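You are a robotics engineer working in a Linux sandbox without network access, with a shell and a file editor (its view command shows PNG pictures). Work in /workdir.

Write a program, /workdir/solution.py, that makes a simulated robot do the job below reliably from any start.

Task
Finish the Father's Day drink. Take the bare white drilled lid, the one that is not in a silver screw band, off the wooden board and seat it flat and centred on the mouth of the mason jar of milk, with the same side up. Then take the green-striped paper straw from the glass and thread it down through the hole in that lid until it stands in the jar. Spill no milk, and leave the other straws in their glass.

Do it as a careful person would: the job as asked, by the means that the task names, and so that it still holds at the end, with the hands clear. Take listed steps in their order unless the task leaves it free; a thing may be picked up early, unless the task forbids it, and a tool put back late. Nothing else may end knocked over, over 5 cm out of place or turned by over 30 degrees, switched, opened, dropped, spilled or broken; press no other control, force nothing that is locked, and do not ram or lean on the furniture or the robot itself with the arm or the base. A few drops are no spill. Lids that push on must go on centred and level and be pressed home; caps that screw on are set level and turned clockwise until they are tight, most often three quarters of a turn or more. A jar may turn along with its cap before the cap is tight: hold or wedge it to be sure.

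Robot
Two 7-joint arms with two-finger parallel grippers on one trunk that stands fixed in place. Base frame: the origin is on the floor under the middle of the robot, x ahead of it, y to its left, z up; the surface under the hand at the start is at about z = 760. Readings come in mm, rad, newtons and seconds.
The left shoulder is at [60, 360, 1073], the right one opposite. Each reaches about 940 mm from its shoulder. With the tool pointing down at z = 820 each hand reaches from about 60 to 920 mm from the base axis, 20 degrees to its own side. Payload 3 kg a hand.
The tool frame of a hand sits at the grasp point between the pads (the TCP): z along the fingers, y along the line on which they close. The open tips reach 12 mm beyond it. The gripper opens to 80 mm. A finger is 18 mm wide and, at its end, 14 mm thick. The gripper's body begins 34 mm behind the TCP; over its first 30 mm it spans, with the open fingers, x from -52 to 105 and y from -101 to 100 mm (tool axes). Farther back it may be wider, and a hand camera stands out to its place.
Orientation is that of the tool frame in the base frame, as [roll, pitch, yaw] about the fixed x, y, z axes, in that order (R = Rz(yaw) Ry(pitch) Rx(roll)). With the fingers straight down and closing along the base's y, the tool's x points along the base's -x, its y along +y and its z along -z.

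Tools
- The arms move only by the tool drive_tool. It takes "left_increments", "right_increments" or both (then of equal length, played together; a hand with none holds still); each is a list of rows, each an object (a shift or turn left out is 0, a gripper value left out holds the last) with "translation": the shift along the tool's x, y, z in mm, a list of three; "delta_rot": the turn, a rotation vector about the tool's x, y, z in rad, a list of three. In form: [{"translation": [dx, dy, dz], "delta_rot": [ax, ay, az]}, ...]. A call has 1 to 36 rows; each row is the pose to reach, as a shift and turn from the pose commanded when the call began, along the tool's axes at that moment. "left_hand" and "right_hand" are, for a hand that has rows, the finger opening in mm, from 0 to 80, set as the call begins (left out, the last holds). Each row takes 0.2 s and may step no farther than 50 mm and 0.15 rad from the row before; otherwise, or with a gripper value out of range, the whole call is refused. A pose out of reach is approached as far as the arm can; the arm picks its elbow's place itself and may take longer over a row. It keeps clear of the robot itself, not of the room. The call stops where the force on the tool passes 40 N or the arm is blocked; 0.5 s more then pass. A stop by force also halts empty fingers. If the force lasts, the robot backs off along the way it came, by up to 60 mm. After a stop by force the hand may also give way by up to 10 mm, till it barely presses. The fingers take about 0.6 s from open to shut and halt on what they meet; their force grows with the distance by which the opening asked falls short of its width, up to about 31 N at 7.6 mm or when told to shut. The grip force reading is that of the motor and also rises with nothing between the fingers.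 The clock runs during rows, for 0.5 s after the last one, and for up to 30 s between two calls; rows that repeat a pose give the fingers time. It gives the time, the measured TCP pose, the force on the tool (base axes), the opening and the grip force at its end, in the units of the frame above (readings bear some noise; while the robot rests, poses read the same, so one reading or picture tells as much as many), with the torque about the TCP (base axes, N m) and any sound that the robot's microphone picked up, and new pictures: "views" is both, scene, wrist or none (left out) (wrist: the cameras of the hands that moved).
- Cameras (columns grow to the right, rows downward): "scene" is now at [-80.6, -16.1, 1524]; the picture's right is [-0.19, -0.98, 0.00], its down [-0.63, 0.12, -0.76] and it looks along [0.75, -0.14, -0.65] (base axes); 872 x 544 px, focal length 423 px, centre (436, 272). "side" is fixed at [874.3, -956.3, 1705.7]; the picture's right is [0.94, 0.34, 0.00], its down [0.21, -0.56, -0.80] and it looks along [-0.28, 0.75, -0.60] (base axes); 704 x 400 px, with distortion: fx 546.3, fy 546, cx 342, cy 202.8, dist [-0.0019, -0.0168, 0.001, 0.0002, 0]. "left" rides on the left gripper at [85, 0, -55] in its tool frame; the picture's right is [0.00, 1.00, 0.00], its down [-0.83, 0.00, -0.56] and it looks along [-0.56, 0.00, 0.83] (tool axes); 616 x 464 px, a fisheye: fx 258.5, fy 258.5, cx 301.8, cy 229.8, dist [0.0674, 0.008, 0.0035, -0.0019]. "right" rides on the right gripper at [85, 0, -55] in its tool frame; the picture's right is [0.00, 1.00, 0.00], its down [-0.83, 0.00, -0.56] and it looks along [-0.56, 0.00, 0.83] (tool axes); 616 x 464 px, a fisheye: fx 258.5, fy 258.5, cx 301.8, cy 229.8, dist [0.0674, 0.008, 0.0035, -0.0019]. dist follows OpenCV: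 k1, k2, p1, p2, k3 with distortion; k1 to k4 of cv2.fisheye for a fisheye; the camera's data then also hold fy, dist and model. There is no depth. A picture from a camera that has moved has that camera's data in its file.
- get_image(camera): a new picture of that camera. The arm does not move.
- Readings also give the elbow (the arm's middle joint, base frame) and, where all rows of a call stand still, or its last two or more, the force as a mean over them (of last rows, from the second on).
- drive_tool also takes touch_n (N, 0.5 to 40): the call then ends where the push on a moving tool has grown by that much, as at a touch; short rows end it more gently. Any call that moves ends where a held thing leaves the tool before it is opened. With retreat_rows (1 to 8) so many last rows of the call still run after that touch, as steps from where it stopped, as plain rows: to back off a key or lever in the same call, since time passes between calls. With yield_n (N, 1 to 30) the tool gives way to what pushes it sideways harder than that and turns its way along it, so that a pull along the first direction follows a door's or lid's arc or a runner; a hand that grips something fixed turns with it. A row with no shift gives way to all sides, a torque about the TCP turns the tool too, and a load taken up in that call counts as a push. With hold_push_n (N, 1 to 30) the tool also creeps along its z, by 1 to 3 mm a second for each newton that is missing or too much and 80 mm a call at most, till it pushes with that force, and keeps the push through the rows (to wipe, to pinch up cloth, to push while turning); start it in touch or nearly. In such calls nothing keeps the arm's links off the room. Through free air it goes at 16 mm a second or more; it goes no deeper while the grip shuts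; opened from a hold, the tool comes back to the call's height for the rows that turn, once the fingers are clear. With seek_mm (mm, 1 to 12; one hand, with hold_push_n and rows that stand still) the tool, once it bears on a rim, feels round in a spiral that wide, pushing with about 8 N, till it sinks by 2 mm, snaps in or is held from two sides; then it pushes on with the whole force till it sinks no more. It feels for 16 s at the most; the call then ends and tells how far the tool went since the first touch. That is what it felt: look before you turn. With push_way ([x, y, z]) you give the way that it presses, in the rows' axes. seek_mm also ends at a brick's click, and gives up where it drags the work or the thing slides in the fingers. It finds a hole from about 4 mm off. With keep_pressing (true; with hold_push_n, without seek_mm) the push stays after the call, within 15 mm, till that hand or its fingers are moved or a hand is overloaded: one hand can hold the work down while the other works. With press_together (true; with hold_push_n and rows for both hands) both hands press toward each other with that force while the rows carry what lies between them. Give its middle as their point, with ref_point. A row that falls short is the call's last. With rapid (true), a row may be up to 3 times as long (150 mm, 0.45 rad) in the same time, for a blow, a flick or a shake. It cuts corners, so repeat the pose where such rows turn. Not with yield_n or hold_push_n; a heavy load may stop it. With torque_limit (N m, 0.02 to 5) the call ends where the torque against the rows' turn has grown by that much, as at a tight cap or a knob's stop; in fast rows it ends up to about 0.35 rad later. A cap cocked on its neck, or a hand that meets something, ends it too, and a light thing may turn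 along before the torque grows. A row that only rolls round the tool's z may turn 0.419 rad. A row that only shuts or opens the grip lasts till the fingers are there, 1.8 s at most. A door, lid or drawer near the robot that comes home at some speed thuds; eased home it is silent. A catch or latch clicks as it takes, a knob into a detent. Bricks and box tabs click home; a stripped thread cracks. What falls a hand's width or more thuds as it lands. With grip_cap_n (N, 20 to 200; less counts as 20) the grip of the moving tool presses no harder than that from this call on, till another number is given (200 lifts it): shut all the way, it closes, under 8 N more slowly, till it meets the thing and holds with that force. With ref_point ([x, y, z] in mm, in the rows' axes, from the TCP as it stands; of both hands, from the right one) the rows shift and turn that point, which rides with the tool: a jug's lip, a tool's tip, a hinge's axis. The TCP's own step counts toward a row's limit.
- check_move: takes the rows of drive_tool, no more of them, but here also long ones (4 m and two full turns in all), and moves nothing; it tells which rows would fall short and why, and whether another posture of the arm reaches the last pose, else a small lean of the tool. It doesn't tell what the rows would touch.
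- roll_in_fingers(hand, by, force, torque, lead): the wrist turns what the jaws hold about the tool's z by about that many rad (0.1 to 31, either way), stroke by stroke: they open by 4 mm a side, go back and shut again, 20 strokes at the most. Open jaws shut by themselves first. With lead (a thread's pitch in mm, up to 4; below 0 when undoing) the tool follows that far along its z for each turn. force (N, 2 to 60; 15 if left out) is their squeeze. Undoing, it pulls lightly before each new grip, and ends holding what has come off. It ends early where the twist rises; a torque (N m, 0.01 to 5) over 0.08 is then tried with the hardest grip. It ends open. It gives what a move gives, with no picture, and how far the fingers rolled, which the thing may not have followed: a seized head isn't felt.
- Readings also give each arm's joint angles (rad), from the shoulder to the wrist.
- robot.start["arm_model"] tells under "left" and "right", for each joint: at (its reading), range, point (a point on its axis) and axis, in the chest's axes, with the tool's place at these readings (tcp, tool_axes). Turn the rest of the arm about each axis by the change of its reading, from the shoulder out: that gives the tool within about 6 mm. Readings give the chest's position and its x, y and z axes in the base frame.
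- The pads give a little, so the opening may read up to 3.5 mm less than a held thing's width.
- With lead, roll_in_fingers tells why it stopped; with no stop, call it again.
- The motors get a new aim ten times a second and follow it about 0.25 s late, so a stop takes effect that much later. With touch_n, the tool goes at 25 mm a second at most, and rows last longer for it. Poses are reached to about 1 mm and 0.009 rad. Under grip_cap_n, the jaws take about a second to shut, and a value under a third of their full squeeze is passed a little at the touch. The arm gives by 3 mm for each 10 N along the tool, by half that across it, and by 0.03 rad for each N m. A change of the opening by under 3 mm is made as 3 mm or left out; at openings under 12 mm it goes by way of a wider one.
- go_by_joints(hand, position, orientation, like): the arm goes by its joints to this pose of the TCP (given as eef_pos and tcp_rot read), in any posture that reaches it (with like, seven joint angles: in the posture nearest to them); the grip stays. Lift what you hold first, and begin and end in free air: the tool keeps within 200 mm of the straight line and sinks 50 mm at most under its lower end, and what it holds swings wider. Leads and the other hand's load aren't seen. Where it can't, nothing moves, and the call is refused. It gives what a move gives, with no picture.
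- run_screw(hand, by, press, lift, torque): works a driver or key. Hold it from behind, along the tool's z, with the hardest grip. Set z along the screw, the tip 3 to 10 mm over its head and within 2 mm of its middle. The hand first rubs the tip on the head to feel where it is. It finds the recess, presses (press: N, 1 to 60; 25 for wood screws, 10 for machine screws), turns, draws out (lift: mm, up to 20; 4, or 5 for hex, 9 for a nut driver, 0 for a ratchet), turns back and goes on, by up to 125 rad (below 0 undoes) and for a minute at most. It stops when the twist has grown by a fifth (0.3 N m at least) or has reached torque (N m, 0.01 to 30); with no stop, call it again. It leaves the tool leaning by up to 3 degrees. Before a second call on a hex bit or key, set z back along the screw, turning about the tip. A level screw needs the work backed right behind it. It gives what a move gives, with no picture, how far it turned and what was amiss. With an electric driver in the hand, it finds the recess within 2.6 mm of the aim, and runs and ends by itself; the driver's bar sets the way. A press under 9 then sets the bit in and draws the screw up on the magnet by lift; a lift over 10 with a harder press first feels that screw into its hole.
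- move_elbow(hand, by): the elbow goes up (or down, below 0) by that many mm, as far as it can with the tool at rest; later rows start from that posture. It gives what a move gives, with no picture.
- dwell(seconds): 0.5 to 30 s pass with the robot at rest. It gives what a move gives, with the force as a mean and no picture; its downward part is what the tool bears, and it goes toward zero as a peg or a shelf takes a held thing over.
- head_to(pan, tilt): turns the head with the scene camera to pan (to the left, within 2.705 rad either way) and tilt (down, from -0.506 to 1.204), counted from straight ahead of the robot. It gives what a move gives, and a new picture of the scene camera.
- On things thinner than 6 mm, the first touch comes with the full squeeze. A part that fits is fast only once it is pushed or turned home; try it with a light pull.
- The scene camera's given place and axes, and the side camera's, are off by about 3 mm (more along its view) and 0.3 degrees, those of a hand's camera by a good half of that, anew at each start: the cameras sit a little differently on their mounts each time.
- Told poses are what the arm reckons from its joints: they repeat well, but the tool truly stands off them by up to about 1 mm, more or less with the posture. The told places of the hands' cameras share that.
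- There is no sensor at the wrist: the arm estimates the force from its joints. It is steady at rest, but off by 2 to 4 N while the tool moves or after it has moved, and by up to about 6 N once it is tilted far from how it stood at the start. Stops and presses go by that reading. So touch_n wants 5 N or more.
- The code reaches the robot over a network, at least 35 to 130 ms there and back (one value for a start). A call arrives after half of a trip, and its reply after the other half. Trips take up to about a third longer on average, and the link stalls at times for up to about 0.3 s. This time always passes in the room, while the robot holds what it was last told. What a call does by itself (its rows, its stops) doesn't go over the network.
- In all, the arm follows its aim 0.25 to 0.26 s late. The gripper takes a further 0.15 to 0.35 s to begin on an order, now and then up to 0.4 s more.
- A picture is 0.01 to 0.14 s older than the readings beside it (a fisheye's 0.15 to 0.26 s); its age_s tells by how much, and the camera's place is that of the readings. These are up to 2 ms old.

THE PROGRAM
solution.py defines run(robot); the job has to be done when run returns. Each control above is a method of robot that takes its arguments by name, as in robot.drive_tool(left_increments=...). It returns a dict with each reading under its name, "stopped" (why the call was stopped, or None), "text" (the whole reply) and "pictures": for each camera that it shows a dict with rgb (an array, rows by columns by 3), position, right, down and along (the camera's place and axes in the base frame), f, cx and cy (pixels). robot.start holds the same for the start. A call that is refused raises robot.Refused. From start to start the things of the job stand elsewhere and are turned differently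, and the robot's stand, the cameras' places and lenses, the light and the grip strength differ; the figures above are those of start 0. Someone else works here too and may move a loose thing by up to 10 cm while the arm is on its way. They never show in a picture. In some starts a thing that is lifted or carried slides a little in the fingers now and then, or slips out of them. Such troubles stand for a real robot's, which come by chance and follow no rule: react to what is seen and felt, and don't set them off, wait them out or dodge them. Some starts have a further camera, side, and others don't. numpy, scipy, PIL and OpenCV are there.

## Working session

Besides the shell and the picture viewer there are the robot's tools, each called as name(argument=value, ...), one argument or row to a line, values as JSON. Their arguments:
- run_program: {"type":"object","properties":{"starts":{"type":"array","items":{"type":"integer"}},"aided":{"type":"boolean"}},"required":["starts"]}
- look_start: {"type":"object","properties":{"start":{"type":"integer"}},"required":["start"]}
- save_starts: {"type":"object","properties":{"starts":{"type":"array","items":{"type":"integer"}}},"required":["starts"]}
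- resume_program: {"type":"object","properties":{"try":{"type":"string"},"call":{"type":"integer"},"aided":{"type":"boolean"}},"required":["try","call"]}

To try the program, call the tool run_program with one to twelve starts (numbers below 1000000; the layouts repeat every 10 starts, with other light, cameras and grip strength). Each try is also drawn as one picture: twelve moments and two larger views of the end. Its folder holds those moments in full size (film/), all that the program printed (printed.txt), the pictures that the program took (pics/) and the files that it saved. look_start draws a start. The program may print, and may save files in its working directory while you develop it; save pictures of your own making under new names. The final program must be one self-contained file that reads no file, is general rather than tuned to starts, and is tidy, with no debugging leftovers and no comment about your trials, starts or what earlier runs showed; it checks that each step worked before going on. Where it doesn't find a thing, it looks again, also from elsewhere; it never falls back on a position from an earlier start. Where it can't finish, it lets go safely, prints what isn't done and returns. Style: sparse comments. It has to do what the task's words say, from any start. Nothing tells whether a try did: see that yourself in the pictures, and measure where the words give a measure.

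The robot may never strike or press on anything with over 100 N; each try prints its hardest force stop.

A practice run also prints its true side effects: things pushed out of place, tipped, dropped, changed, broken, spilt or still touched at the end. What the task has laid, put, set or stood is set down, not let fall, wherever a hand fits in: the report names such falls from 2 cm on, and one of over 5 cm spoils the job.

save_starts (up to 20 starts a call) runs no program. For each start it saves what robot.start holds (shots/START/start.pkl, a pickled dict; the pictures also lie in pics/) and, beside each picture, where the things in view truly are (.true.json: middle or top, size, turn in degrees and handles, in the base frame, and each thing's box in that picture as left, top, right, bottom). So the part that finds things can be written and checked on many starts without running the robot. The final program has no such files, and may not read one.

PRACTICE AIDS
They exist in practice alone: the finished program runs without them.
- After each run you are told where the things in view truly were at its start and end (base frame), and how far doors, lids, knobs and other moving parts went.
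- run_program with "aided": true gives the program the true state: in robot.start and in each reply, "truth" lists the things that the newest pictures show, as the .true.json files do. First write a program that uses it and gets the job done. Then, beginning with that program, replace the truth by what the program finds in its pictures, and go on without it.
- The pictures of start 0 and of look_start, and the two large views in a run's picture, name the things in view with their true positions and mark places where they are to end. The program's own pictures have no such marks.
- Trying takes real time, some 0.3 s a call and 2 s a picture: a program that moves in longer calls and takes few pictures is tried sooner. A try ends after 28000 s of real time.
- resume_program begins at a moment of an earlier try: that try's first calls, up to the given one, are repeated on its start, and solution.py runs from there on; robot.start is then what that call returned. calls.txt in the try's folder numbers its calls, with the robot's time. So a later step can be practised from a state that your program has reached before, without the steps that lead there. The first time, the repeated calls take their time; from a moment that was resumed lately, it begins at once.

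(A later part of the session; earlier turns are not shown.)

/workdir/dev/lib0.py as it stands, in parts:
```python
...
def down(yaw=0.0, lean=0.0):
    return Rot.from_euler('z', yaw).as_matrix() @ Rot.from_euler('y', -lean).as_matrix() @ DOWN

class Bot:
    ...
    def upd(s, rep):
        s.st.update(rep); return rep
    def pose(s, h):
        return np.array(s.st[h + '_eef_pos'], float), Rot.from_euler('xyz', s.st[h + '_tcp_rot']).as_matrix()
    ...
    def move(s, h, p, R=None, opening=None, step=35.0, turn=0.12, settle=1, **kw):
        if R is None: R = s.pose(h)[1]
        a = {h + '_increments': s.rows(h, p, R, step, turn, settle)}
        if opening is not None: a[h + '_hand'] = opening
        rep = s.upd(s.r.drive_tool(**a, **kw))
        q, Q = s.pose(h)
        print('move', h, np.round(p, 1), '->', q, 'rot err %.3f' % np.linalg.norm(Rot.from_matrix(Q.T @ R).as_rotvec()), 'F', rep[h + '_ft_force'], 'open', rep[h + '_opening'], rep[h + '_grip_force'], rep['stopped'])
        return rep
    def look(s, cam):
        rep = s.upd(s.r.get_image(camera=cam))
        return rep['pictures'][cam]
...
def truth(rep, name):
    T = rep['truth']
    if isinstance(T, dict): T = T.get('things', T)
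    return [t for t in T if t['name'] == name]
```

run_program(
  starts=[0,2],
  aided=true,
)

```text
start 0: the program ran to its end; ended at 128 s after 73 calls; force stops 0; side effects: none; picture: runs/005_start0/film.png
truly, at the start (base frame, mm): drilled jar lid middle [550.0, 170.0, 795.0], turned -90.0 degrees; mason jar middle [461.0, -98.0, 821.0], turned -115.0 degrees; paper straw middle [852.0, -226.0, 858.0], turned -156.0 degrees; bottle cap middle [510.0, -430.0, 977.0], turned -105.0 degrees; original almond milk bottle middle [510.0, -430.0, 871.0], turned -105.0 degrees; screw band middle [653.0, 83.0, 801.0], turned -15.0 degrees; pine backing board middle [591.0, 240.0, 776.0], turned -90.0 degrees; pilot-holed jar lid middle [653.0, 83.0, 796.0], turned -15.0 degrees; clippers handle middle [663.0, -200.0, 765.0], turned to 20.0 degrees (shut 0.0, open 20.0)
truly, at the end (base frame, mm): drilled jar lid middle [548.0, 174.0, 795.0], turned -87.0 degrees; mason jar middle [461.0, -98.0, 821.0], turned -115.0 degrees; paper straw middle [852.0, -224.0, 857.0], turned -129.0 degrees; paper straw middle [854.0, -193.0, 859.0], turned 110.0 degrees; pine backing board middle [591.0, 240.0, 776.0], turned -90.0 degrees; paper straw middle [886.0, -227.0, 859.0], turned -70.0 degrees; screw band middle [653.0, 83.0, 801.0], turned -15.0 degrees; paper straw middle [888.0, -194.0, 858.0], turned 24.0 degrees; pilot-holed jar lid middle [653.0, 83.0, 796.0], turned -15.0 degrees; straw glass middle [870.0, -210.0, 813.0], turned -90.0 degrees; drill chuck middle [753.0, 94.0, 796.0], turned to -0.0 degrees (shut 0.0, open 360.0); wire clippers middle [699.0, -211.0, 765.0], turned 70.0 degrees; clippers handle middle [663.0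, -200.0, 765.0], turned to 20.0 degrees (shut 0.0, open 20.0); bottle cap middle [510.0, -430.0, 977.0], turned -105.0 degrees; centre punch middle [666.0, -348.0, 765.0], turned -15.0 degrees; drill trigger middle [842.0, 106.0, 795.0], slid to -0.0 (shut 0.0, open 7.0)
truly, parts that move: clippers handle turns from 0 (shut) to 20 (open) degrees: 20 at the start, 20 to 20 on the way, 20 at the end; drill chuck turns from 0 (shut) to 360 (open) degrees: -0 at the start, -0 to -0 on the way, -0 at the end; drill trigger slides from 0 (shut) to 7 (open) mm: -0 at the start, -0 to -0 on the way, -0 at the end; drill speed switch slides from 0 (shut) to 9 (open) mm: 0 at the start, 0 to 0 on the way, 0 at the end
.001 F [-1.5, 0.9, 0.0] open 6.0 0.9 None
    [([853.0, -225.0, 858.0], -153.0, 26, [768.0, 947.0])] paper straw
move right [ 814.  -242.9  947.3] -> [ 814.1 -243.1  946.9] rot err 0.001 F [-0.7, 2.4, -0.6] open 6.0 1.0 None
    [([848.0, -228.0, 870.0], -153.0, 27, [780.0, 959.0])] paper straw
    [([848.0, -228.0, 869.0], -153.0, 27, [780.0, 959.0])] paper straw
move right [ 819.4 -240.5  934.6] -> [ 819.2 -240.8  934.5] rot err 0.001 F [-0.9, 1.6, 0.7] open 6.0 0.4 None
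move right [ 819.2 -240.8  934.5] -> [ 819.2 -240.9  934.5] rot err 0.009 F [-1.2, 1.8, 0.2] open 14.0 0.0 None
    [([853.0, -225.0, 857.0], -151.0, 27, [768.0, 946.0])] paper straw
=== straw opening 5.5
move right [ 819.4 -240.5  934.6] -> [ 819.7 -239.9  934.4] rot err 0.001 F [-0.7, 0.9, -0.2] open 14.0 0.0 None
move right [ 819.7 -239.9  934.4] -> [ 819.7 -239.9  934.4] rot err 0.001 F [-0.8, 0.9, 0.0] open 6.0 0.4 None
    [([853.0, -224.0, 857.0], -151.0, 27, [768.0, 947.0])] paper straw
move right [ 814.  -242.9  947.3] -> [ 813.4 -243.2  947.6] rot err 0.001 F [1.0, 2.8, 0.2] open 6.0 0.1 None
    [([853.0, -224.0, 857.0], -140.0, 27, [768.0, 947.0])] paper straw
    [([853.0, -224.0, 857.0], -140.0, 27, [768.0, 947.0])] paper straw
move right [ 819.4 -240.5  934.6] -> [ 819.5 -240.7  934.9] rot err 0.001 F [-0.6, 2.1, 0.4] open 6.0 0.0 None
move right [ 819.5 -240.7  934.9] -> [ 819.5 -240.7  934.9] rot err 0.001 F [-0.6, 2.1, 0.4] open 13.8 0.0 None
    [([853.0, -225.0, 857.0], -137.0, 27, [768.0, 947.0])] paper straw
=== straw opening 5.2
move right [ 819.4 -240.5  934.6] -> [ 819.5 -240.7  934.9] rot err 0.001 F [-0.6, 2.1, 0.4] open 13.8 0.0 None
move right [ 819.5 -240.7  934.9] -> [ 820.  -239.8  934.8] rot err 0.001 F [-0.7, 1.9, 0.5] open 5.7 0.0 None
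    [([852.0, -224.0, 857.0], -133.0, 27, [768.0, 946.0])] paper straw
move right [ 814.  -242.9  947.3] -> [ 813.6 -243.8  946.7] rot err 0.001 F [-0.5, 1.9, -0.5] open 5.7 0.1 None
    [([852.0, -224.0, 857.0], -129.0, 27, [767.0, 946.0])] paper straw
    [([852.0, -224.0, 857.0], -129.0, 27, [767.0, 946.0])] paper straw
move right [ 819.4 -240.5  934.6] -> [ 819.2 -239.9  935.2] rot err 0.001 F [-0.2, 0.2, 0.2] open 5.7 0.0 None
move right [ 819.2 -239.9  935.2] -> [ 819.2 -240.   935.2] rot err 0.001 F [-0.2, 0.1, 0.2] open 13.8 0.0 None
    [([852.0, -224.0, 857.0], -129.0, 27, [767.0, 946.0])] paper straw
move right [ 767.7 -263.5 1056.1] -> [ 766.8 -264.1 1055.5] rot err 0.005 F [-2.8, 1.5, 1.2] open 13.8 0.0 None

start 2: the program ran to its end; ended at 120 s after 73 calls; force stops 0; side effects: straw broken; picture: runs/005_start2/film.png
truly, at the start (base frame, mm): drilled jar lid middle [550.0, 220.0, 795.0], turned -90.0 degrees; mason jar middle [466.0, -124.0, 821.0], turned 103.0 degrees; paper straw middle [852.0, -176.0, 858.0], turned -156.0 degrees; bottle cap middle [510.0, -380.0, 977.0], turned -105.0 degrees; original almond milk bottle middle [510.0, -380.0, 871.0], turned -105.0 degrees; screw band middle [653.0, 133.0, 801.0], turned -15.0 degrees; pilot-holed jar lid middle [653.0, 133.0, 796.0], turned -15.0 degrees; drill chuck middle [753.0, 144.0, 796.0], turned to -0.0 degrees (shut 0.0, open 360.0); pine backing board middle [591.0, 290.0, 776.0], turned -90.0 degrees; drill speed switch middle [815.0, 81.0, 794.0], slid to 0.0 (shut 0.0, open 9.0); drill trigger middle [842.0, 156.0, 795.0], slid to -0.0 (shut 0.0, open 7.0); centre punch middle [666.0, -298.0, 765.0], turned -15.0 degrees; cordless drill middle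 [868.0, 155.0, 794.0], turned 153.0 degrees; clippers handle middle [663.0, -150.0, 765.0], turned to 20.0 degrees (shut 0.0, open 20.0); wire clippers middle [699.0, -161.0, 765.0], turned 70.0 degrees; battery pack middle [916.0, 238.0, 794.0], turned 153.0 degrees
truly, at the end (base frame, mm): drilled jar lid middle [550.0, 220.0, 795.0], turned -90.0 degrees; mason jar middle [466.0, -124.0, 821.0], turned 103.0 degrees; paper straw middle [853.0, -175.0, 857.0], turned -157.0 degrees; paper straw middle [855.0, -142.0, 858.0], turned 110.0 degrees; paper straw middle [881.0, -180.0, 857.0], turned -67.0 degrees; pine backing board middle [591.0, 290.0, 776.0], turned -90.0 degrees; screw band middle [653.0, 133.0, 801.0], turned -15.0 degrees; pilot-holed jar lid middle [653.0, 133.0, 796.0], turned -15.0 degrees; paper straw middle [892.0, -156.0, 857.0], turned 28.0 degrees; straw glass middle [870.0, -160.0, 813.0], turned -90.0 degrees; drill chuck middle [753.0, 144.0, 796.0], turned to -0.0 degrees (shut 0.0, open 360.0); wire clippers middle [699.0, -161.0, 765.0], turned 70.0 degrees; clippers handle middle [663.0, -150.0, 765.0], turned to 20.0 degrees (shut 0.0, open 20.0); bottle cap middle [510.0, -380.0, 977.0], turned -105.0 degrees; centre punch middle [666.0, -298.0, 765.0], turned -15.0 degrees; drill trigger middle [842.0, 156.0, 795.0], slid to -0.0 (shut 0.0, open 7.0)
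truly, parts that move: drill chuck turns from 0 (shut) to 360 (open) degrees: -0 at the start, -0 to -0 on the way, -0 at the end; drill speed switch slides from 0 (shut) to 9 (open) mm: 0 at the start, 0 to 0 on the way, 0 at the end; drill trigger slides from 0 (shut) to 7 (open) mm: -0 at the start, -0 to -0 on the way, -0 at the end; clippers handle turns from 0 (shut) to 20 (open) degrees: 20 at the start, 20 to 20 on the way, 20 at the end
F [2.3, 0.0, 0.4] open 5.9 1.2 None
    [([853.0, -176.0, 858.0], -155.0, 26, [768.0, 947.0])] paper straw
move right [ 814.  -192.9  947.3] -> [ 814.4 -192.4  947. ] rot err 0.004 F [1.3, -1.8, -1.2] open 5.9 1.2 None
    [([848.0, -177.0, 870.0], -155.0, 27, [781.0, 960.0])] paper straw
    [([848.0, -177.0, 871.0], -155.0, 27, [781.0, 960.0])] paper straw
move right [ 819.4 -190.5  934.6] -> [ 819.2 -191.   933.9] rot err 0.004 F [2.9, -1.4, -1.6] open 5.9 1.2 None
move right [ 819.2 -191.   933.9] -> [ 819.2 -190.9  934. ] rot err 0.006 F [1.9, -1.0, -0.7] open 14.1 0.1 None
    [([853.0, -176.0, 857.0], -154.0, 27, [768.0, 947.0])] paper straw
=== straw opening 5.5
move right [ 819.4 -190.5  934.6] -> [ 818.8 -190.   935.3] rot err 0.008 F [2.4, 0.4, -2.2] open 14.1 0.1 None
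move right [ 818.8 -190.   935.3] -> [ 820.1 -190.1  935.2] rot err 0.003 F [2.0, -0.6, -0.5] open 5.9 0.2 None
    [([853.0, -175.0, 858.0], -154.0, 27, [768.0, 947.0])] paper straw
move right [ 814.  -192.9  947.3] -> [ 813.1 -192.9  947.5] rot err 0.007 F [2.3, 0.0, -0.7] open 5.9 0.2 None
    [([849.0, -177.0, 867.0], -153.0, 27, [778.0, 956.0])] paper straw
    [([849.0, -177.0, 867.0], -153.0, 27, [778.0, 956.0])] paper straw
move right [ 819.4 -190.5  934.6] -> [ 819.7 -190.2  934. ] rot err 0.007 F [2.4, 0.1, -1.1] open 5.9 0.5 None
move right [ 819.7 -190.2  934. ] -> [ 819.8 -190.2  934.1] rot err 0.003 F [2.3, 0.0, -1.2] open 14.1 0.0 None
    [([853.0, -175.0, 857.0], -151.0, 27, [768.0, 947.0])] paper straw
=== straw opening 5.2
move right [ 819.4 -190.5  934.6] -> [ 819.7 -191.1  935.5] rot err 0.003 F [1.8, -0.6, -0.2] open 14.1 0.1 None
move right [ 819.7 -191.1  935.5] -> [ 818.7 -190.7  935.1] rot err 0.005 F [1.2, 0.4, 0.7] open 4.4 20.6 None
    [([853.0, -176.0, 858.0], -157.0, 26, [768.0, 947.0])] paper straw
move right [ 814.  -192.9  947.3] -> [ 814.5 -192.9  947.5] rot err 0.005 F [2.5, -2.2, -1.4] open 4.4 20.4 None
    [([849.0, -178.0, 870.0], -157.0, 26, [780.0, 959.0])] paper straw
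    [([849.0, -178.0, 870.0], -157.0, 26, [780.0, 959.0])] paper straw
move right [ 819.4 -190.5  934.6] -> [ 819.3 -191.2  934.9] rot err 0.004 F [2.1, -0.3, 0.7] open 4.4 20.7 None
move right [ 819.3 -191.2  934.9] -> [ 819.3 -190.4  933.7] rot err 0.004 F [0.8, 0.5, -0.7] open 14.4 0.0 None
    [([853.0, -175.0, 857.0], -157.0, 27, [768.0, 947.0])] paper straw
move right [ 767.7 -213.5 1056.1] -> [ 767.7 -213.6 1057.1] rot err 0.010 F [1.4, 0.0, -2.4] open 14.4 0.2 None
```

```bash
cd /workdir; for s in 0 2; do echo "##### $s"; sed -e 's/rot err [0-9.]* //' -e 's/drilled jar lid//' -e 's/paper straw//' runs/005_start$s/printed.txt | cut -c1-140 | awk '/===/{print;next} /^move/{if($0 !~ /open (80|7[23]|1[34]|20|19)\./) print; next} {print}' ; done
```

```text
##### 0
=== lid opening 68
move left [549.8 170.2 806.6] -> [549.9 170.5 806.6] F [0.2, -0.7, 0.6] open 68.1 0.0 None
    [([550.0, 171.0, 795.0], -90.0, 0, [793.0, 797.0])] 
move left [549.9 170.5 818.6] -> [549.9 170.2 818.9] F [0.4, -0.3, 0.4] open 68.1 0.0 None
    [([550.0, 171.0, 795.0], -90.0, 0, [793.0, 797.0])] 
    [([550.0, 171.0, 795.0], -90.0, 0, [793.0, 797.0])] 
move left [549.9 170.5 806.6] -> [549.9 170.7 807.8] F [0.7, 0.2, 4.1] open 68.1 0.4 None
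    [([546.0, 172.0, 795.0], -87.0, 0, [793.0, 797.0])] 
=== lid opening 67.5
move left [546.2 172.5 806.7] -> [546.2 172.5 806.7] F [0.7, -1.1, 1.9] open 68.1 0.0 None
    [([547.0, 172.0, 795.0], -87.0, 0, [793.0, 797.0])] 
move left [546.2 172.5 818.7] -> [546.2 172.3 818.1] F [0.6, -0.7, -0.1] open 68.1 0.1 None
    [([547.0, 172.0, 795.0], -87.0, 0, [793.0, 797.0])] 
    [([547.0, 172.0, 795.0], -87.0, 0, [793.0, 797.0])] 
move left [546.2 172.5 806.7] -> [546.4 172.6 807.2] F [1.2, -0.4, 2.0] open 68.1 0.1 None
    [([547.0, 172.0, 795.0], -87.0, 0, [793.0, 797.0])] 
=== lid opening 67
move left [546.1 173.  806.4] -> [546.5 172.3 806.4] F [-0.2, -2.7, 4.8] open 67.6 0.7 None
    [([546.0, 173.0, 795.0], -87.0, 0, [793.0, 797.0])] 
move left [546.5 172.3 818.4] -> [546.3 172.5 817.8] F [-0.1, -1.5, 0.6] open 67.6 1.4 None
    [([546.0, 173.0, 806.0], -87.0, 0, [804.0, 808.0])] 
    [([546.0, 173.0, 806.0], -87.0, 0, [804.0, 808.0])] 
move left [546.5 172.3 806.4] -> [546.3 172.6 806.7] F [0.3, -0.4, 2.9] open 67.6 1.6 None
    [([547.0, 173.0, 795.0], -87.0, 0, [793.0, 797.0])] 
=== lid opening 66.5
move left [546.8 173.4 806.5] -> [546.8 173.4 806.6] F [0.5, -1.1, 2.2] open 66.3 29.4 stopped in row 7 (left hand): the held thing left the
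    [([548.0, 173.0, 795.0], -87.0, 0, [793.0, 797.0])] 
move left [546.8 173.4 818.6] -> [546.7 173.1 818.5] F [0.9, -0.7, 0.5] open 66.3 29.8 None
    [([548.0, 173.0, 807.0], -87.0, 0, [805.0, 809.0])] 
    [([548.0, 173.0, 807.0], -87.0, 0, [805.0, 809.0])] 
move left [546.8 173.4 806.6] -> [547.2 173.4 806.5] F [0.5, 0.2, 4.5] open 66.3 29.9 None
    [([548.0, 173.0, 795.0], -87.0, 0, [793.0, 797.0])] 
=== lid opening 66
move left [547.5 173.5 806.4] -> [547.3 173.  806.6] F [0.8, -0.9, 2.6] open 66.8 18.1 None
    [([548.0, 173.0, 795.0], -87.0, 0, [793.0, 797.0])] 
move left [547.3 173.  818.6] -> [547.3 172.9 817.7] F [0.3, -0.7, 0.1] open 66.8 18.3 None
    [([548.0, 173.0, 806.0], -88.0, 0, [804.0, 808.0])] 
    [([548.0, 173.0, 806.0], -88.0, 0, [804.0, 808.0])] 
move left [547.3 173.  806.6] -> [547.4 172.8 807.3] F [0.1, -0.8, 3.0] open 66.8 18.4 None
move left [547.4 172.8 807.3] -> [547.6 173.1 807.3] F [0.7, -0.7, 1.8] open 79.8 0.1 None
    [([548.0, 173.0, 795.0], -87.0, 0, [793.0, 797.0])] 
=== lid opening 65
move left [548.  173.  814.2] -> [547.7 173.2 814.5] F [-0.3, -0.3, 0.4] open 79.8 0.0 None
move left [548.  172.3 806.3] -> [548.3 173.1 806.6] F [1.5, -0.3, 3.6] open 66.8 17.4 None
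    [([548.0, 173.0, 795.0], -88.0, 0, [793.0, 797.0])] 
move left [548.3 173.1 818.6] -> [548.1 173.1 817.5] F [0.0, -1.5, -0.2] open 66.8 17.8 None
    [([548.0, 174.0, 806.0], -88.0, 0, [804.0, 808.0])] 
    [([548.0, 174.0, 806.0], -88.0, 0, [804.0, 808.0])] 
move left [548.3 173.1 806.6] -> [548.5 173.  807.2] F [1.2, -0.1, 2.1] open 66.8 18.2 None
move left [548.5 173.  807.2] -> [548.3 172.8 807.1] F [0.7, -1.9, 1.8] open 79.8 0.0 None
    [([548.0, 174.0, 795.0], -87.0, 0, [793.0, 797.0])] 
move left [548. 173. 995.] -> [547.9 173.5 995.5] F [0.5, 1.1, 0.9] open 79.8 0.1 None
=== straw opening 6.2
move right [ 819.2 -240.4  934.1] -> [ 819.4 -240.3  934.3] F [-1.2, 0.0, -0.1] open 7.0 0.0 None
    [([853.0, -226.0, 858.0], -153.0, 26, [768.0, 948.0])] 
move right [ 814.  -242.9  947.3] -> [ 813.7 -242.9  947.5] F [-2.0, 0.5, -1.0] open 7.0 0.1 None
    [([853.0, -226.0, 858.0], -153.0, 26, [768.0, 947.0])] 
    [([853.0, -226.0, 858.0], -153.0, 26, [768.0, 947.0])] 
move right [ 819.4 -240.5  934.6] -> [ 819.2 -240.4  934.6] F [-1.7, 1.5, 0.3] open 7.0 0.1 None
    [([853.0, -226.0, 858.0], -153.0, 26, [768.0, 947.0])] 
=== straw opening 5.8
move right [ 819.3 -240.5  934.5] -> [ 820.  -240.5  935. ] F [-1.5, 0.9, 0.0] open 6.0 0.9 None
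    [([853.0, -225.0, 858.0], -153.0, 26, [768.0, 947.0])] 
move right [ 814.  -242.9  947.3] -> [ 814.1 -243.1  946.9] F [-0.7, 2.4, -0.6] open 6.0 1.0 None
    [([848.0, -228.0, 870.0], -153.0, 27, [780.0, 959.0])] 
    [([848.0, -228.0, 869.0], -153.0, 27, [780.0, 959.0])] 
move right [ 819.4 -240.5  934.6] -> [ 819.2 -240.8  934.5] F [-0.9, 1.6, 0.7] open 6.0 0.4 None
    [([853.0, -225.0, 857.0], -151.0, 27, [768.0, 946.0])] 
=== straw opening 5.5
move right [ 819.7 -239.9  934.4] -> [ 819.7 -239.9  934.4] F [-0.8, 0.9, 0.0] open 6.0 0.4 None
    [([853.0, -224.0, 857.0], -151.0, 27, [768.0, 947.0])] 
move right [ 814.  -242.9  947.3] -> [ 813.4 -243.2  947.6] F [1.0, 2.8, 0.2] open 6.0 0.1 None
    [([853.0, -224.0, 857.0], -140.0, 27, [768.0, 947.0])] 
    [([853.0, -224.0, 857.0], -140.0, 27, [768.0, 947.0])] 
move right [ 819.4 -240.5  934.6] -> [ 819.5 -240.7  934.9] F [-0.6, 2.1, 0.4] open 6.0 0.0 None
    [([853.0, -225.0, 857.0], -137.0, 27, [768.0, 947.0])] 
=== straw opening 5.2
move right [ 819.5 -240.7  934.9] -> [ 820.  -239.8  934.8] F [-0.7, 1.9, 0.5] open 5.7 0.0 None
    [([852.0, -224.0, 857.0], -133.0, 27, [768.0, 946.0])] 
move right [ 814.  -242.9  947.3] -> [ 813.6 -243.8  946.7] F [-0.5, 1.9, -0.5] open 5.7 0.1 None
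    [([852.0, -224.0, 857.0], -129.0, 27, [767.0, 946.0])] 
    [([852.0, -224.0, 857.0], -129.0, 27, [767.0, 946.0])] 
move right [ 819.4 -240.5  934.6] -> [ 819.2 -239.9  935.2] F [-0.2, 0.2, 0.2] open 5.7 0.0 None
    [([852.0, -224.0, 857.0], -129.0, 27, [767.0, 946.0])] 
##### 2
move left [550. 220. 855.] -> [549.4 219.9 854.6] F [1.0, -1.4, 0.1] open 79.9 0.0 None
move left [550. 220. 811.] -> [550.6 219.7 811.1] F [0.9, -0.3, 0.3] open 79.9 0.1 None
move left [550. 220. 800.] -> [550.6 219.7 807.1] F [1.5, -1.3, 2.3] open 79.9 0.0 stopped in row 6 (left hand): the force on the tool chang
=== lid opening 68
move left [550.  220.  815.1] -> [549.9 220.5 815.1] F [1.6, 0.4, -0.5] open 79.9 0.0 None
move left [549.8 220.2 807.4] -> [549.9 220.2 807.4] F [1.7, -0.7, 0.9] open 68.1 0.0 None
    [([550.0, 220.0, 795.0], -90.0, 0, [793.0, 797.0])] 
move left [549.9 220.2 819.4] -> [549.8 220.2 818.9] F [1.0, -0.4, 0.4] open 68.1 0.1 None
    [([550.0, 220.0, 795.0], -90.0, 0, [793.0, 797.0])] 
    [([550.0, 220.0, 795.0], -90.0, 0, [793.0, 797.0])] 
move left [549.9 220.2 807.4] -> [549.8 220.2 808.1] F [0.5, -1.7, 1.2] open 68.1 0.1 None
move left [549.8 220.2 808.1] -> [549.8 220.2 808.1] F [0.5, -1.7, 1.3] open 79.9 0.0 None
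    [([550.0, 220.0, 795.0], -90.0, 0, [793.0, 797.0])] 
=== lid opening 67.5
move left [550.  220.  815.1] -> [550.7 220.3 814.6] F [1.7, 0.8, 0.8] open 79.9 0.1 None
move left [549.4 219.7 807.6] -> [549.3 219.6 807.5] F [1.7, -0.9, 0.6] open 68.1 0.1 None
    [([550.0, 220.0, 795.0], -90.0, 0, [793.0, 797.0])] 
move left [549.3 219.6 819.5] -> [549.5 219.7 819.1] F [1.1, -0.9, -0.3] open 68.1 0.1 None
    [([550.0, 220.0, 795.0], -90.0, 0, [793.0, 797.0])] 
    [([550.0, 220.0, 795.0], -90.0, 0, [793.0, 797.0])] 
move left [549.3 219.6 807.5] -> [549.5 219.6 807.8] F [-0.1, -0.1, 1.1] open 68.1 0.0 None
move left [549.5 219.6 807.8] -> [549.4 219.5 807.8] F [-0.1, -0.2, 0.9] open 79.9 0.1 None
    [([550.0, 220.0, 795.0], -90.0, 0, [793.0, 797.0])] 
=== lid opening 67
move left [550.  220.  815.1] -> [549.9 219.9 815.3] F [0.8, -0.3, 1.4] open 79.9 0.1 None
move left [549.8 220.4 807.6] -> [549.8 220.3 807.7] F [0.8, -0.3, 1.6] open 67.3 1.2 None
    [([550.0, 220.0, 795.0], -90.0, 0, [793.0, 797.0])] 
move left [549.8 220.3 819.7] -> [550.  220.2 818.7] F [1.9, -2.0, 0.6] open 67.3 1.2 None
    [([550.0, 220.0, 806.0], -91.0, 1, [804.0, 808.0])] 
    [([550.0, 220.0, 806.0], -91.0, 1, [804.0, 808.0])] 
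move left [549.8 220.3 807.7] -> [549.9 220.3 807.5] F [0.9, -0.3, 1.6] open 67.3 0.9 None
move left [549.9 220.3 807.5] -> [549.9 220.3 807.5] F [0.9, -0.3, 1.6] open 79.9 0.0 None
    [([550.0, 220.0, 795.0], -90.0, 0, [793.0, 797.0])] 
=== lid opening 66.5
move left [550.  220.  815.1] -> [549.7 220.1 815.7] F [1.3, 0.0, 0.9] open 79.9 0.1 None
move left [549.9 220.1 807.4] -> [549.9 220.  807.3] F [1.6, -0.1, 0.4] open 66.6 24.6 stopped in row 7 (left hand): the held thing left the
    [([550.0, 220.0, 795.0], -90.0, 0, [793.0, 797.0])] 
move left [549.9 220.  819.3] -> [549.8 220.1 819.3] F [1.1, -1.0, 0.9] open 66.6 23.9 None
    [([550.0, 220.0, 807.0], -90.0, 0, [805.0, 809.0])] 
    [([550.0, 220.0, 807.0], -90.0, 0, [805.0, 809.0])] 
move left [549.9 220.  807.3] -> [549.9 220.  807.3] F [1.2, -0.1, 0.3] open 66.6 23.6 None
move left [549.9 220.  807.3] -> [549.9 220.1 807.3] F [1.0, -0.5, 0.7] open 79.5 0.1 None
    [([550.0, 220.0, 795.0], -90.0, 0, [793.0, 797.0])] 
=== lid opening 66
move left [550.  220.  815.1] -> [549.8 220.1 814.9] F [1.1, -1.0, 0.8] open 79.5 0.1 None
move left [549.8 219.8 807.3] -> [549.8 219.9 807.4] F [1.4, -0.5, 1.2] open 66.6 19.2 None
    [([550.0, 220.0, 795.0], -90.0, 1, [793.0, 797.0])] 
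move left [549.8 219.9 819.4] -> [549.6 219.7 819.7] F [0.2, 0.3, 0.0] open 66.6 19.1 None
    [([550.0, 220.0, 807.0], -90.0, 0, [805.0, 809.0])] 
    [([550.0, 220.0, 807.0], -90.0, 0, [805.0, 809.0])] 
move left [549.8 219.9 807.4] -> [550.3 219.9 807.3] F [0.8, -0.6, 0.6] open 66.6 18.8 None
move left [550.3 219.9 807.3] -> [550.4 219.9 807.3] F [1.3, -1.7, 0.4] open 79.5 0.0 None
    [([550.0, 220.0, 795.0], -90.0, 0, [793.0, 797.0])] 
=== lid opening 65
move left [550.  220.  815.1] -> [549.7 220.2 815. ] F [1.2, 0.2, 0.6] open 79.5 0.2 None
move left [550.7 219.9 807. ] -> [550.6 219.8 807. ] F [0.9, 0.5, -0.5] open 66.6 18.4 None
    [([550.0, 220.0, 795.0], -90.0, 0, [793.0, 797.0])] 
move left [550.6 219.8 819. ] -> [550.3 219.9 819. ] F [0.0, -0.4, 1.4] open 66.6 18.7 None
    [([550.0, 220.0, 807.0], -90.0, 1, [805.0, 809.0])] 
    [([550.0, 220.0, 807.0], -90.0, 1, [805.0, 809.0])] 
move left [550.6 219.8 807. ] -> [550.1 220.  807.7] F [1.0, -0.2, 1.6] open 66.6 19.0 None
move left [550.1 220.  807.7] -> [550.1 220.1 807.7] F [1.0, -0.3, 1.6] open 79.5 0.1 None
    [([550.0, 220.0, 795.0], -90.0, 0, [793.0, 797.0])] 
move left [550. 220. 995.] -> [550.7 220.  994.9] F [1.1, -0.6, 0.5] open 79.5 0.0 None
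=== straw opening 6.2
move right [ 819.2 -190.3  934.2] -> [ 819.4 -190.4  934.6] F [2.0, -0.4, -0.9] open 6.7 0.0 None
    [([853.0, -176.0, 858.0], -153.0, 26, [768.0, 947.0])] 
move right [ 814.  -192.9  947.3] -> [ 813.8 -192.6  947. ] F [1.2, 1.0, -1.2] open 6.7 0.1 None
    [([853.0, -175.0, 858.0], -154.0, 26, [768.0, 947.0])] 
    [([853.0, -175.0, 858.0], -154.0, 26, [768.0, 947.0])] 
move right [ 819.4 -190.5  934.6] -> [ 819.4 -190.1  934.8] F [2.9, 0.0, -0.9] open 6.7 0.0 None
    [([853.0, -175.0, 857.0], -154.0, 27, [768.0, 947.0])] 
=== straw opening 5.8
move right [ 819.4 -190.8  934.8] -> [ 819.4 -190.8  934.9] F [2.3, 0.0, 0.4] open 5.9 1.2 None
    [([853.0, -176.0, 858.0], -155.0, 26, [768.0, 947.0])] 
move right [ 814.  -192.9  947.3] -> [ 814.4 -192.4  947. ] F [1.3, -1.8, -1.2] open 5.9 1.2 None
    [([848.0, -177.0, 870.0], -155.0, 27, [781.0, 960.0])] 
    [([848.0, -177.0, 871.0], -155.0, 27, [781.0, 960.0])] 
move right [ 819.4 -190.5  934.6] -> [ 819.2 -191.   933.9] F [2.9, -1.4, -1.6] open 5.9 1.2 None
    [([853.0, -176.0, 857.0], -154.0, 27, [768.0, 947.0])] 
=== straw opening 5.5
move right [ 818.8 -190.   935.3] -> [ 820.1 -190.1  935.2] F [2.0, -0.6, -0.5] open 5.9 0.2 None
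    [([853.0, -175.0, 858.0], -154.0, 27, [768.0, 947.0])] 
move right [ 814.  -192.9  947.3] -> [ 813.1 -192.9  947.5] F [2.3, 0.0, -0.7] open 5.9 0.2 None
    [([849.0, -177.0, 867.0], -153.0, 27, [778.0, 956.0])] 
    [([849.0, -177.0, 867.0], -153.0, 27, [778.0, 956.0])] 
move right [ 819.4 -190.5  934.6] -> [ 819.7 -190.2  934. ] F [2.4, 0.1, -1.1] open 5.9 0.5 None
    [([853.0, -175.0, 857.0], -151.0, 27, [768.0, 947.0])] 
=== straw opening 5.2
move right [ 819.7 -191.1  935.5] -> [ 818.7 -190.7  935.1] F [1.2, 0.4, 0.7] open 4.4 20.6 None
    [([853.0, -176.0, 858.0], -157.0, 26, [768.0, 947.0])] 
move right [ 814.  -192.9  947.3] -> [ 814.5 -192.9  947.5] F [2.5, -2.2, -1.4] open 4.4 20.4 None
    [([849.0, -178.0, 870.0], -157.0, 26, [780.0, 959.0])] 
    [([849.0, -178.0, 870.0], -157.0, 26, [780.0, 959.0])] 
move right [ 819.4 -190.5  934.6] -> [ 819.3 -191.2  934.9] F [2.1, -0.3, 0.7] open 4.4 20.7 None
    [([853.0, -175.0, 857.0], -157.0, 27, [768.0, 947.0])] 
```

```bash
cd /workdir; cat > dev/e4.py <<'EOF'
def tr(b, n):
    t = truth(b.st, n)[0]; return t['centre'], t['yaw'], t['tilt']
def grip(b, h, op, n=1, **kw):
    rep = b.upd(b.r.drive_tool(**{h + '_increments': [{}] * n, h + '_hand': op}, **kw))
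    return rep[h + '_opening'], rep[h + '_grip_force'], rep['stopped']
def run(robot):
    b = Bot(robot)
    for op in np.arange(7.0, 3.9, -0.2):
        a = grip(b, 'right', 14)
        c = grip(b, 'right', op, 3)
        b.upd(robot.dwell(seconds=1))
        print('free %.1f' % op, a[0], c, b.st['right_opening'])
    for op in (6.0, 6.0, 6.0, 5.5, 5.5, 5.5):
        a = grip(b, 'right', 10)
        c = grip(b, 'right', op, 3)
        print('free from 10: %.1f' % op, a[0], c)
    for op in (6.0, 5.8, 5.6, 5.4, 5.2, 5.0):
        print('direct', op, grip(b, 'right', op, 3), b.st['t'])
    for op in (6.0, 5.6, 5.2):
        a = grip(b, 'right', 14)
        print('cap', op, grip(b, 'right', op, 6, grip_cap_n=20), b.st['t'])
    print(b.st['text'])
EOF
cat dev/lib0.py dev/e4.py > solution.py
```

```text
(no output)
```

run_program(
  starts=[0,2],
  aided=true,
)

```text
start 0: the program ran to its end; ended at 101 s after 72 calls; force stops 0; side effects: none; picture: runs/006_start0/film.png
truly, at the start (base frame, mm): drilled jar lid middle [550.0, 170.0, 795.0], turned -90.0 degrees; mason jar middle [461.0, -98.0, 821.0], turned -115.0 degrees; paper straw middle [852.0, -226.0, 858.0], turned -156.0 degrees; bottle cap middle [510.0, -430.0, 977.0], turned -105.0 degrees; original almond milk bottle middle [510.0, -430.0, 871.0], turned -105.0 degrees; screw band middle [653.0, 83.0, 801.0], turned -15.0 degrees; pine backing board middle [591.0, 240.0, 776.0], turned -90.0 degrees; pilot-holed jar lid middle [653.0, 83.0, 796.0], turned -15.0 degrees; clippers handle middle [663.0, -200.0, 765.0], turned to 20.0 degrees (shut 0.0, open 20.0)
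truly, at the end (base frame, mm): drilled jar lid middle [550.0, 170.0, 795.0], turned -90.0 degrees; mason jar middle [461.0, -98.0, 821.0], turned -115.0 degrees; paper straw middle [852.0, -226.0, 858.0], turned -156.0 degrees; bottle cap middle [510.0, -430.0, 977.0], turned -105.0 degrees; original almond milk bottle middle [510.0, -430.0, 871.0], turned -105.0 degrees; screw band middle [653.0, 83.0, 801.0], turned -15.0 degrees; pine backing board middle [591.0, 240.0, 776.0], turned -90.0 degrees; pilot-holed jar lid middle [653.0, 83.0, 796.0], turned -15.0 degrees; clippers handle middle [663.0, -200.0, 765.0], turned to 20.0 degrees (shut 0.0, open 20.0)
truly, parts that move: clippers handle turns from 0 (shut) to 20 (open) degrees: 20 at the start, 20 to 20 on the way, 20 at the end
free 7.0 14.3 (7.0, 0.1, None) 7.0
free 6.8 13.8 (7.8, 0.0, None) 7.8
free 6.6 13.8 (7.5, 0.2, None) 7.5
free 6.4 13.5 (7.0, 0.0, None) 7.0
free 6.2 14.0 (6.0, 0.1, None) 6.0
free 6.0 14.0 (6.0, 0.1, None) 6.0
free 5.8 14.0 (6.0, 0.1, None) 6.0
free 5.6 14.0 (6.2, 0.0, None) 6.2
free 5.4 14.3 (6.2, 0.1, None) 6.2
free 5.2 14.3 (4.7, 0.1, None) 4.7
free 5.0 13.5 (5.2, 0.1, None) 5.2
free 4.8 14.3 (4.7, 0.0, None) 4.7
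free 4.6 13.5 (5.2, 0.0, None) 5.2
free 4.4 14.0 (4.4, 0.0, None) 4.4
free 4.2 14.3 (4.4, 0.0, None) 4.4
free 4.0 13.5 (3.1, 0.0, None) 3.1
free from 10: 6.0 10.1 (6.5, 0.0, None)
free from 10: 6.0 10.4 (7.0, 0.1, None)
free from 10: 6.0 9.9 (6.5, 0.1, None)
free from 10: 5.5 9.4 (6.5, 0.0, None)
free from 10: 5.5 9.1 (6.0, 0.1, None)
free from 10: 5.5 10.1 (6.2, 0.1, None)
direct 6.0 (6.2, 0.0, None) 85.3
direct 5.8 (6.2, 0.1, None) 86.4
direct 5.6 (6.2, 0.1, None) 87.6
direct 5.4 (6.2, 0.1, None) 88.7
direct 5.2 (6.2, 0.1, None) 89.9
direct 5.0 (6.2, 0.1, None) 91.0
cap 6.0 (6.5, 0.1, None) 94.4
cap 5.6 (7.3, 0.1, None) 97.5
cap 5.2 (5.2, 0.0, None) 100.8
t: 100.8
left_eef_pos: [494.3, 159.0, 1197.1]
left_tcp_rot: [-3.141, 0.0, -3.142]
left_ft_force: [0.0, 0.1, 0.2]
left_mean force: [-0.02, 0.11, 0.26]
left_moment: [0.0, 0.02, 0.01]
left_opening: 80.1
left_grip_force: 0.1
left_joint angles: [0.246, -0.265, 0.166, 2.032, 0.044, 1.372, 0.396]
left_elbow: [52.2, 347.9, 1399.0]
right_eef_pos: [483.9, -255.7, 1167.6]
right_tcp_rot: [-3.141, 0.002, 3.141]
right_ft_force: [-0.2, 0.1, -0.1]
right_mean force: [-0.16, 0.15, -0.07]
right_moment: [0.05, 0.01, -0.01]
right_opening: 5.2
right_grip_force: 0.0
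right_joint angles: [0.129, -0.393, 0.096, 2.229, 0.038, 1.302, 0.208]
right_elbow: [14.9, -357.8, 1396.0]
right joints allow a turn about the tool's z of: [2.793, -4.887]
chest position: [-0.1, -0.1, 1073.0]
chest axes: [[1.0, 0.0, 0.0], [0.0, 1.0, 0.0], [0.0, 0.0, 1.0]]
head pan, tilt: [-0.19, 0.702]

start 2: the program ran to its end; ended at 99 s after 72 calls; force stops 0; side effects: none; picture: runs/006_start2/film.png
truly, at the start (base frame, mm): drilled jar lid middle [550.0, 220.0, 795.0], turned -90.0 degrees; mason jar middle [466.0, -124.0, 821.0], turned 103.0 degrees; paper straw middle [852.0, -176.0, 858.0], turned -156.0 degrees; bottle cap middle [510.0, -380.0, 977.0], turned -105.0 degrees; original almond milk bottle middle [510.0, -380.0, 871.0], turned -105.0 degrees; screw band middle [653.0, 133.0, 801.0], turned -15.0 degrees; pilot-holed jar lid middle [653.0, 133.0, 796.0], turned -15.0 degrees; drill chuck middle [753.0, 144.0, 796.0], turned to -0.0 degrees (shut 0.0, open 360.0); pine backing board middle [591.0, 290.0, 776.0], turned -90.0 degrees; drill speed switch middle [815.0, 81.0, 794.0], slid to 0.0 (shut 0.0, open 9.0); drill trigger middle [842.0, 156.0, 795.0], slid to -0.0 (shut 0.0, open 7.0); centre punch middle [666.0, -298.0, 765.0], turned -15.0 degrees; cordless drill middle [868.0, 155.0, 794.0], turned 153.0 degrees; clippers handle middle [663.0, -150.0, 765.0], turned to 20.0 degrees (shut 0.0, open 20.0); wire clippers middle [699.0, -161.0, 765.0], turned 70.0 degrees; battery pack middle [916.0, 238.0, 794.0], turned 153.0 degrees
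truly, at the end (base frame, mm): drilled jar lid middle [550.0, 220.0, 795.0], turned -90.0 degrees; mason jar middle [466.0, -124.0, 821.0], turned 103.0 degrees; paper straw middle [852.0, -176.0, 858.0], turned -156.0 degrees; bottle cap middle [510.0, -380.0, 977.0], turned -105.0 degrees; original almond milk bottle middle [510.0, -380.0, 871.0], turned -105.0 degrees; screw band middle [653.0, 133.0, 801.0], turned -15.0 degrees; pilot-holed jar lid middle [653.0, 133.0, 796.0], turned -15.0 degrees; drill chuck middle [753.0, 144.0, 796.0], turned to -0.0 degrees (shut 0.0, open 360.0); pine backing board middle [591.0, 290.0, 776.0], turned -90.0 degrees; drill speed switch middle [815.0, 81.0, 794.0], slid to 0.0 (shut 0.0, open 9.0); drill trigger middle [842.0, 156.0, 795.0], slid to -0.0 (shut 0.0, open 7.0); centre punch middle [666.0, -298.0, 765.0], turned -15.0 degrees; cordless drill middle [868.0, 155.0, 794.0], turned 153.0 degrees; clippers handle middle [663.0, -150.0, 765.0], turned to 20.0 degrees (shut 0.0, open 20.0); wire clippers middle [699.0, -161.0, 765.0], turned 70.0 degrees; battery pack middle [916.0, 238.0, 794.0], turned 153.0 degrees
truly, parts that move: drill chuck turns from 0 (shut) to 360 (open) degrees: -0 at the start, -0 to -0 on the way, -0 at the end; drill speed switch slides from 0 (shut) to 9 (open) mm: 0 at the start, 0 to 0 on the way, 0 at the end; drill trigger slides from 0 (shut) to 7 (open) mm: -0 at the start, -0 to -0 on the way, -0 at the end; clippers handle turns from 0 (shut) to 20 (open) degrees: 20 at the start, 20 to 20 on the way, 20 at the end
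free 7.0 14.1 (7.8, 0.2, None) 7.8
free 6.8 14.1 (7.8, 0.1, None) 7.8
free 6.6 13.7 (7.4, 0.0, None) 7.4
free 6.4 13.3 (7.0, 0.0, None) 7.0
free 6.2 14.1 (5.9, 0.1, None) 5.9
free 6.0 14.1 (5.9, 0.0, None) 5.9
free 5.8 14.1 (6.3, 0.0, None) 6.3
free 5.6 14.1 (6.7, 0.0, None) 6.7
free 5.4 14.4 (4.8, 0.1, None) 4.8
free 5.2 14.1 (5.9, 0.1, None) 5.9
free 5.0 14.1 (5.9, 0.1, None) 5.9
free 4.8 13.7 (5.5, 0.1, None) 5.5
free 4.6 13.7 (5.2, 0.1, None) 5.2
free 4.4 14.1 (4.1, 0.1, None) 4.1
free 4.2 14.1 (4.4, 0.1, None) 4.4
free 4.0 14.4 (4.8, 0.0, None) 4.8
free from 10: 6.0 9.6 (5.2, 0.0, None)
free from 10: 6.0 10.4 (6.7, 0.1, None)
free from 10: 6.0 10.4 (7.0, 0.1, None)
free from 10: 5.5 10.0 (5.9, 0.1, None)
free from 10: 5.5 9.6 (5.5, 0.0, None)
free from 10: 5.5 9.2 (5.9, 0.1, None)
direct 6.0 (5.9, 0.1, None) 84.2
direct 5.8 (5.9, 0.0, None) 85.3
direct 5.6 (5.9, 0.1, None) 86.5
direct 5.4 (5.9, 0.1, None) 87.6
direct 5.2 (5.9, 0.0, None) 88.8
direct 5.0 (5.9, 0.1, None) 90.0
cap 6.0 (6.3, 0.0, None) 93.0
cap 5.6 (6.3, 0.1, None) 96.1
cap 5.2 (6.7, 0.2, None) 99.4
t: 99.4
left_eef_pos: [622.2, 149.9, 1111.5]
left_tcp_rot: [3.141, -0.002, -3.14]
left_ft_force: [0.0, 0.0, 0.0]
left_mean force: [-0.06, 0.1, 0.01]
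left_moment: [0.0, -0.01, 0.0]
left_opening: 79.9
left_grip_force: 0.0
left_joint angles: [0.241, 0.134, 0.122, 1.794, -0.016, 1.216, 0.37]
left_elbow: [177.0, 320.9, 1375.0]
right_eef_pos: [466.3, -262.7, 1095.3]
right_tcp_rot: [3.141, 0.002, -3.14]
right_ft_force: [0.3, 0.3, 0.0]
right_mean force: [0.12, 0.29, -0.05]
right_moment: [-0.02, 0.02, -0.01]
right_opening: 6.7
right_grip_force: 0.2
right_joint angles: [0.101, -0.419, 0.122, 2.436, 0.056, 1.121, 0.188]
right_elbow: [6.0, -354.9, 1394.9]
right joints allow a turn about the tool's z of: [2.793, -4.712]
chest position: [0.1, -0.2, 1073.0]
chest axes: [[1.0, 0.0, 0.0], [0.0, 1.0, 0.0], [0.0, 0.0, 1.0]]
head pan, tilt: [0.124, 0.901]
```

```bash
cd /workdir; ls runs; paste <(head -31 runs/006_start0/printed.txt | cut -c1-60) <(head -31 runs/006_start2/printed.txt| cut -c1-60)
```

```text
002_start9
003_start1
004_start0
005_start0
005_start2
006_start0
006_start2
free 7.0 14.3 (7.0, 0.1, None) 7.0	free 7.0 14.1 (7.8, 0.2, None) 7.8
free 6.8 13.8 (7.8, 0.0, None) 7.8	free 6.8 14.1 (7.8, 0.1, None) 7.8
free 6.6 13.8 (7.5, 0.2, None) 7.5	free 6.6 13.7 (7.4, 0.0, None) 7.4
free 6.4 13.5 (7.0, 0.0, None) 7.0	free 6.4 13.3 (7.0, 0.0, None) 7.0
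free 6.2 14.0 (6.0, 0.1, None) 6.0	free 6.2 14.1 (5.9, 0.1, None) 5.9
free 6.0 14.0 (6.0, 0.1, None) 6.0	free 6.0 14.1 (5.9, 0.0, None) 5.9
free 5.8 14.0 (6.0, 0.1, None) 6.0	free 5.8 14.1 (6.3, 0.0, None) 6.3
free 5.6 14.0 (6.2, 0.0, None) 6.2	free 5.6 14.1 (6.7, 0.0, None) 6.7
free 5.4 14.3 (6.2, 0.1, None) 6.2	free 5.4 14.4 (4.8, 0.1, None) 4.8
free 5.2 14.3 (4.7, 0.1, None) 4.7	free 5.2 14.1 (5.9, 0.1, None) 5.9
free 5.0 13.5 (5.2, 0.1, None) 5.2	free 5.0 14.1 (5.9, 0.1, None) 5.9
free 4.8 14.3 (4.7, 0.0, None) 4.7	free 4.8 13.7 (5.5, 0.1, None) 5.5
free 4.6 13.5 (5.2, 0.0, None) 5.2	free 4.6 13.7 (5.2, 0.1, None) 5.2
free 4.4 14.0 (4.4, 0.0, None) 4.4	free 4.4 14.1 (4.1, 0.1, None) 4.1
free 4.2 14.3 (4.4, 0.0, None) 4.4	free 4.2 14.1 (4.4, 0.1, None) 4.4
free 4.0 13.5 (3.1, 0.0, None) 3.1	free 4.0 14.4 (4.8, 0.0, None) 4.8
free from 10: 6.0 10.1 (6.5, 0.0, None)	free from 10: 6.0 9.6 (5.2, 0.0, None)
free from 10: 6.0 10.4 (7.0, 0.1, None)	free from 10: 6.0 10.4 (6.7, 0.1, None)
free from 10: 6.0 9.9 (6.5, 0.1, None)	free from 10: 6.0 10.4 (7.0, 0.1, None)
free from 10: 5.5 9.4 (6.5, 0.0, None)	free from 10: 5.5 10.0 (5.9, 0.1, None)
free from 10: 5.5 9.1 (6.0, 0.1, None)	free from 10: 5.5 9.6 (5.5, 0.0, None)
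free from 10: 5.5 10.1 (6.2, 0.1, None)	free from 10: 5.5 9.2 (5.9, 0.1, None)
direct 6.0 (6.2, 0.0, None) 85.3	direct 6.0 (5.9, 0.1, None) 84.2
direct 5.8 (6.2, 0.1, None) 86.4	direct 5.8 (5.9, 0.0, None) 85.3
direct 5.6 (6.2, 0.1, None) 87.6	direct 5.6 (5.9, 0.1, None) 86.5
direct 5.4 (6.2, 0.1, None) 88.7	direct 5.4 (5.9, 0.1, None) 87.6
direct 5.2 (6.2, 0.1, None) 89.9	direct 5.2 (5.9, 0.0, None) 88.8
direct 5.0 (6.2, 0.1, None) 91.0	direct 5.0 (5.9, 0.1, None) 90.0
cap 6.0 (6.5, 0.1, None) 94.4	cap 6.0 (6.3, 0.0, None) 93.0
cap 5.6 (7.3, 0.1, None) 97.5	cap 5.6 (6.3, 0.1, None) 96.1
cap 5.2 (5.2, 0.0, None) 100.8	cap 5.2 (6.7, 0.2, None) 99.4
```

```bash
cd /workdir; cat > dev/e5.py <<'EOF'
def tr(b, n):
    t = truth(b.st, n)[0]; return t['centre'], t['yaw'], t['tilt'], t['size']
def grip(b, h, op, n=1, **kw):
    rep = b.upd(b.r.drive_tool(**{h + '_increments': [{}] * n, h + '_hand': op}, **kw))
    return rep[h + '_opening'], rep[h + '_grip_force'], rep['stopped']
def run(robot):
    b = Bot(robot)
    key = round(b.st['left_eef_pos'][0])
    lid = np.array(truth(b.st, 'drilled jar lid')[0]['centre'])
    straw = np.array(truth(b.st, 'paper straw')[0]['centre'])
    ax = np.array([np.sin(.436) * np.cos(np.radians(-156)), np.sin(.436) * np.sin(np.radians(-156)), np.cos(.436)])
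    top = straw + 98.5 * ax
    if key == 483:
        R = down(-0.5)
        b.move('left', lid + [0, 0, 60], R)
        b.move('left', lid + [0, 0, 16], R)
        b.move('left', lid + [0, 0, 5], R, step=1.0, touch_n=5)
        z0 = b.pose('left')[0][2]
        b.move('left', [lid[0], lid[1], z0 + 0.7], R)
        for op in (67.6, 67.3, 67.1, 66.9, 66.7):
            out = []
            for k in range(10):
                grip(b, 'left', 76 + 0.13 * k)
                out.append(grip(b, 'left', op, 4)[:2])
            print(op, out, tr(b, 'drilled jar lid'))
        grip(b, 'left', 80)
        b.move('left', lid + [0, 0, 160], R)
        return
    R = down(np.radians(24), 0.436)
    b.move('right', top + 120 * ax, R, opening=20)
    b.move('right', top + 25 * ax, R)
    b.move('right', top - 14 * ax, R, step=10, opening=14)
    if key == 622:
        rep = b.upd(robot.roll_in_fingers(hand='right', by=-0.1, force=3, lead=-0.5))
        print(rep['text'][:2000]); print(tr(b, 'paper straw'))
        b.move('right', top + 10 * ax, R, step=4); print(tr(b, 'paper straw'))
        b.look('right')
        return
    for k in range(12):
        g = grip(b, 'right', 5.7, 4); print(g, tr(b, 'paper straw'))
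        if g[1] > 0.6: break
        grip(b, 'right', 13 + 0.2 * k)
    b.look('right')
    b.move('right', top + 130 * ax, R, step=10); print(tr(b, 'paper straw'))
    b.look('right')
    if key == 494:
        print(grip(b, 'right', 0, 6, grip_cap_n=20)); print(truth(b.st, 'paper straw')[0])
        b.look('right')
        b.upd(robot.dwell(seconds=5)); print(b.st['right_opening'], b.st['right_grip_force'], tr(b, 'paper straw'))
    else:
        b.move('right', [600, -200, 1150], down(0.3), step=20); print(tr(b, 'paper straw'))
        b.upd(robot.dwell(seconds=10)); print(b.st['right_opening'], b.st['right_grip_force'], tr(b, 'paper straw'))
        b.look('right')
EOF
cat dev/lib0.py dev/e5.py > solution.py
```

```text
(no output)
```

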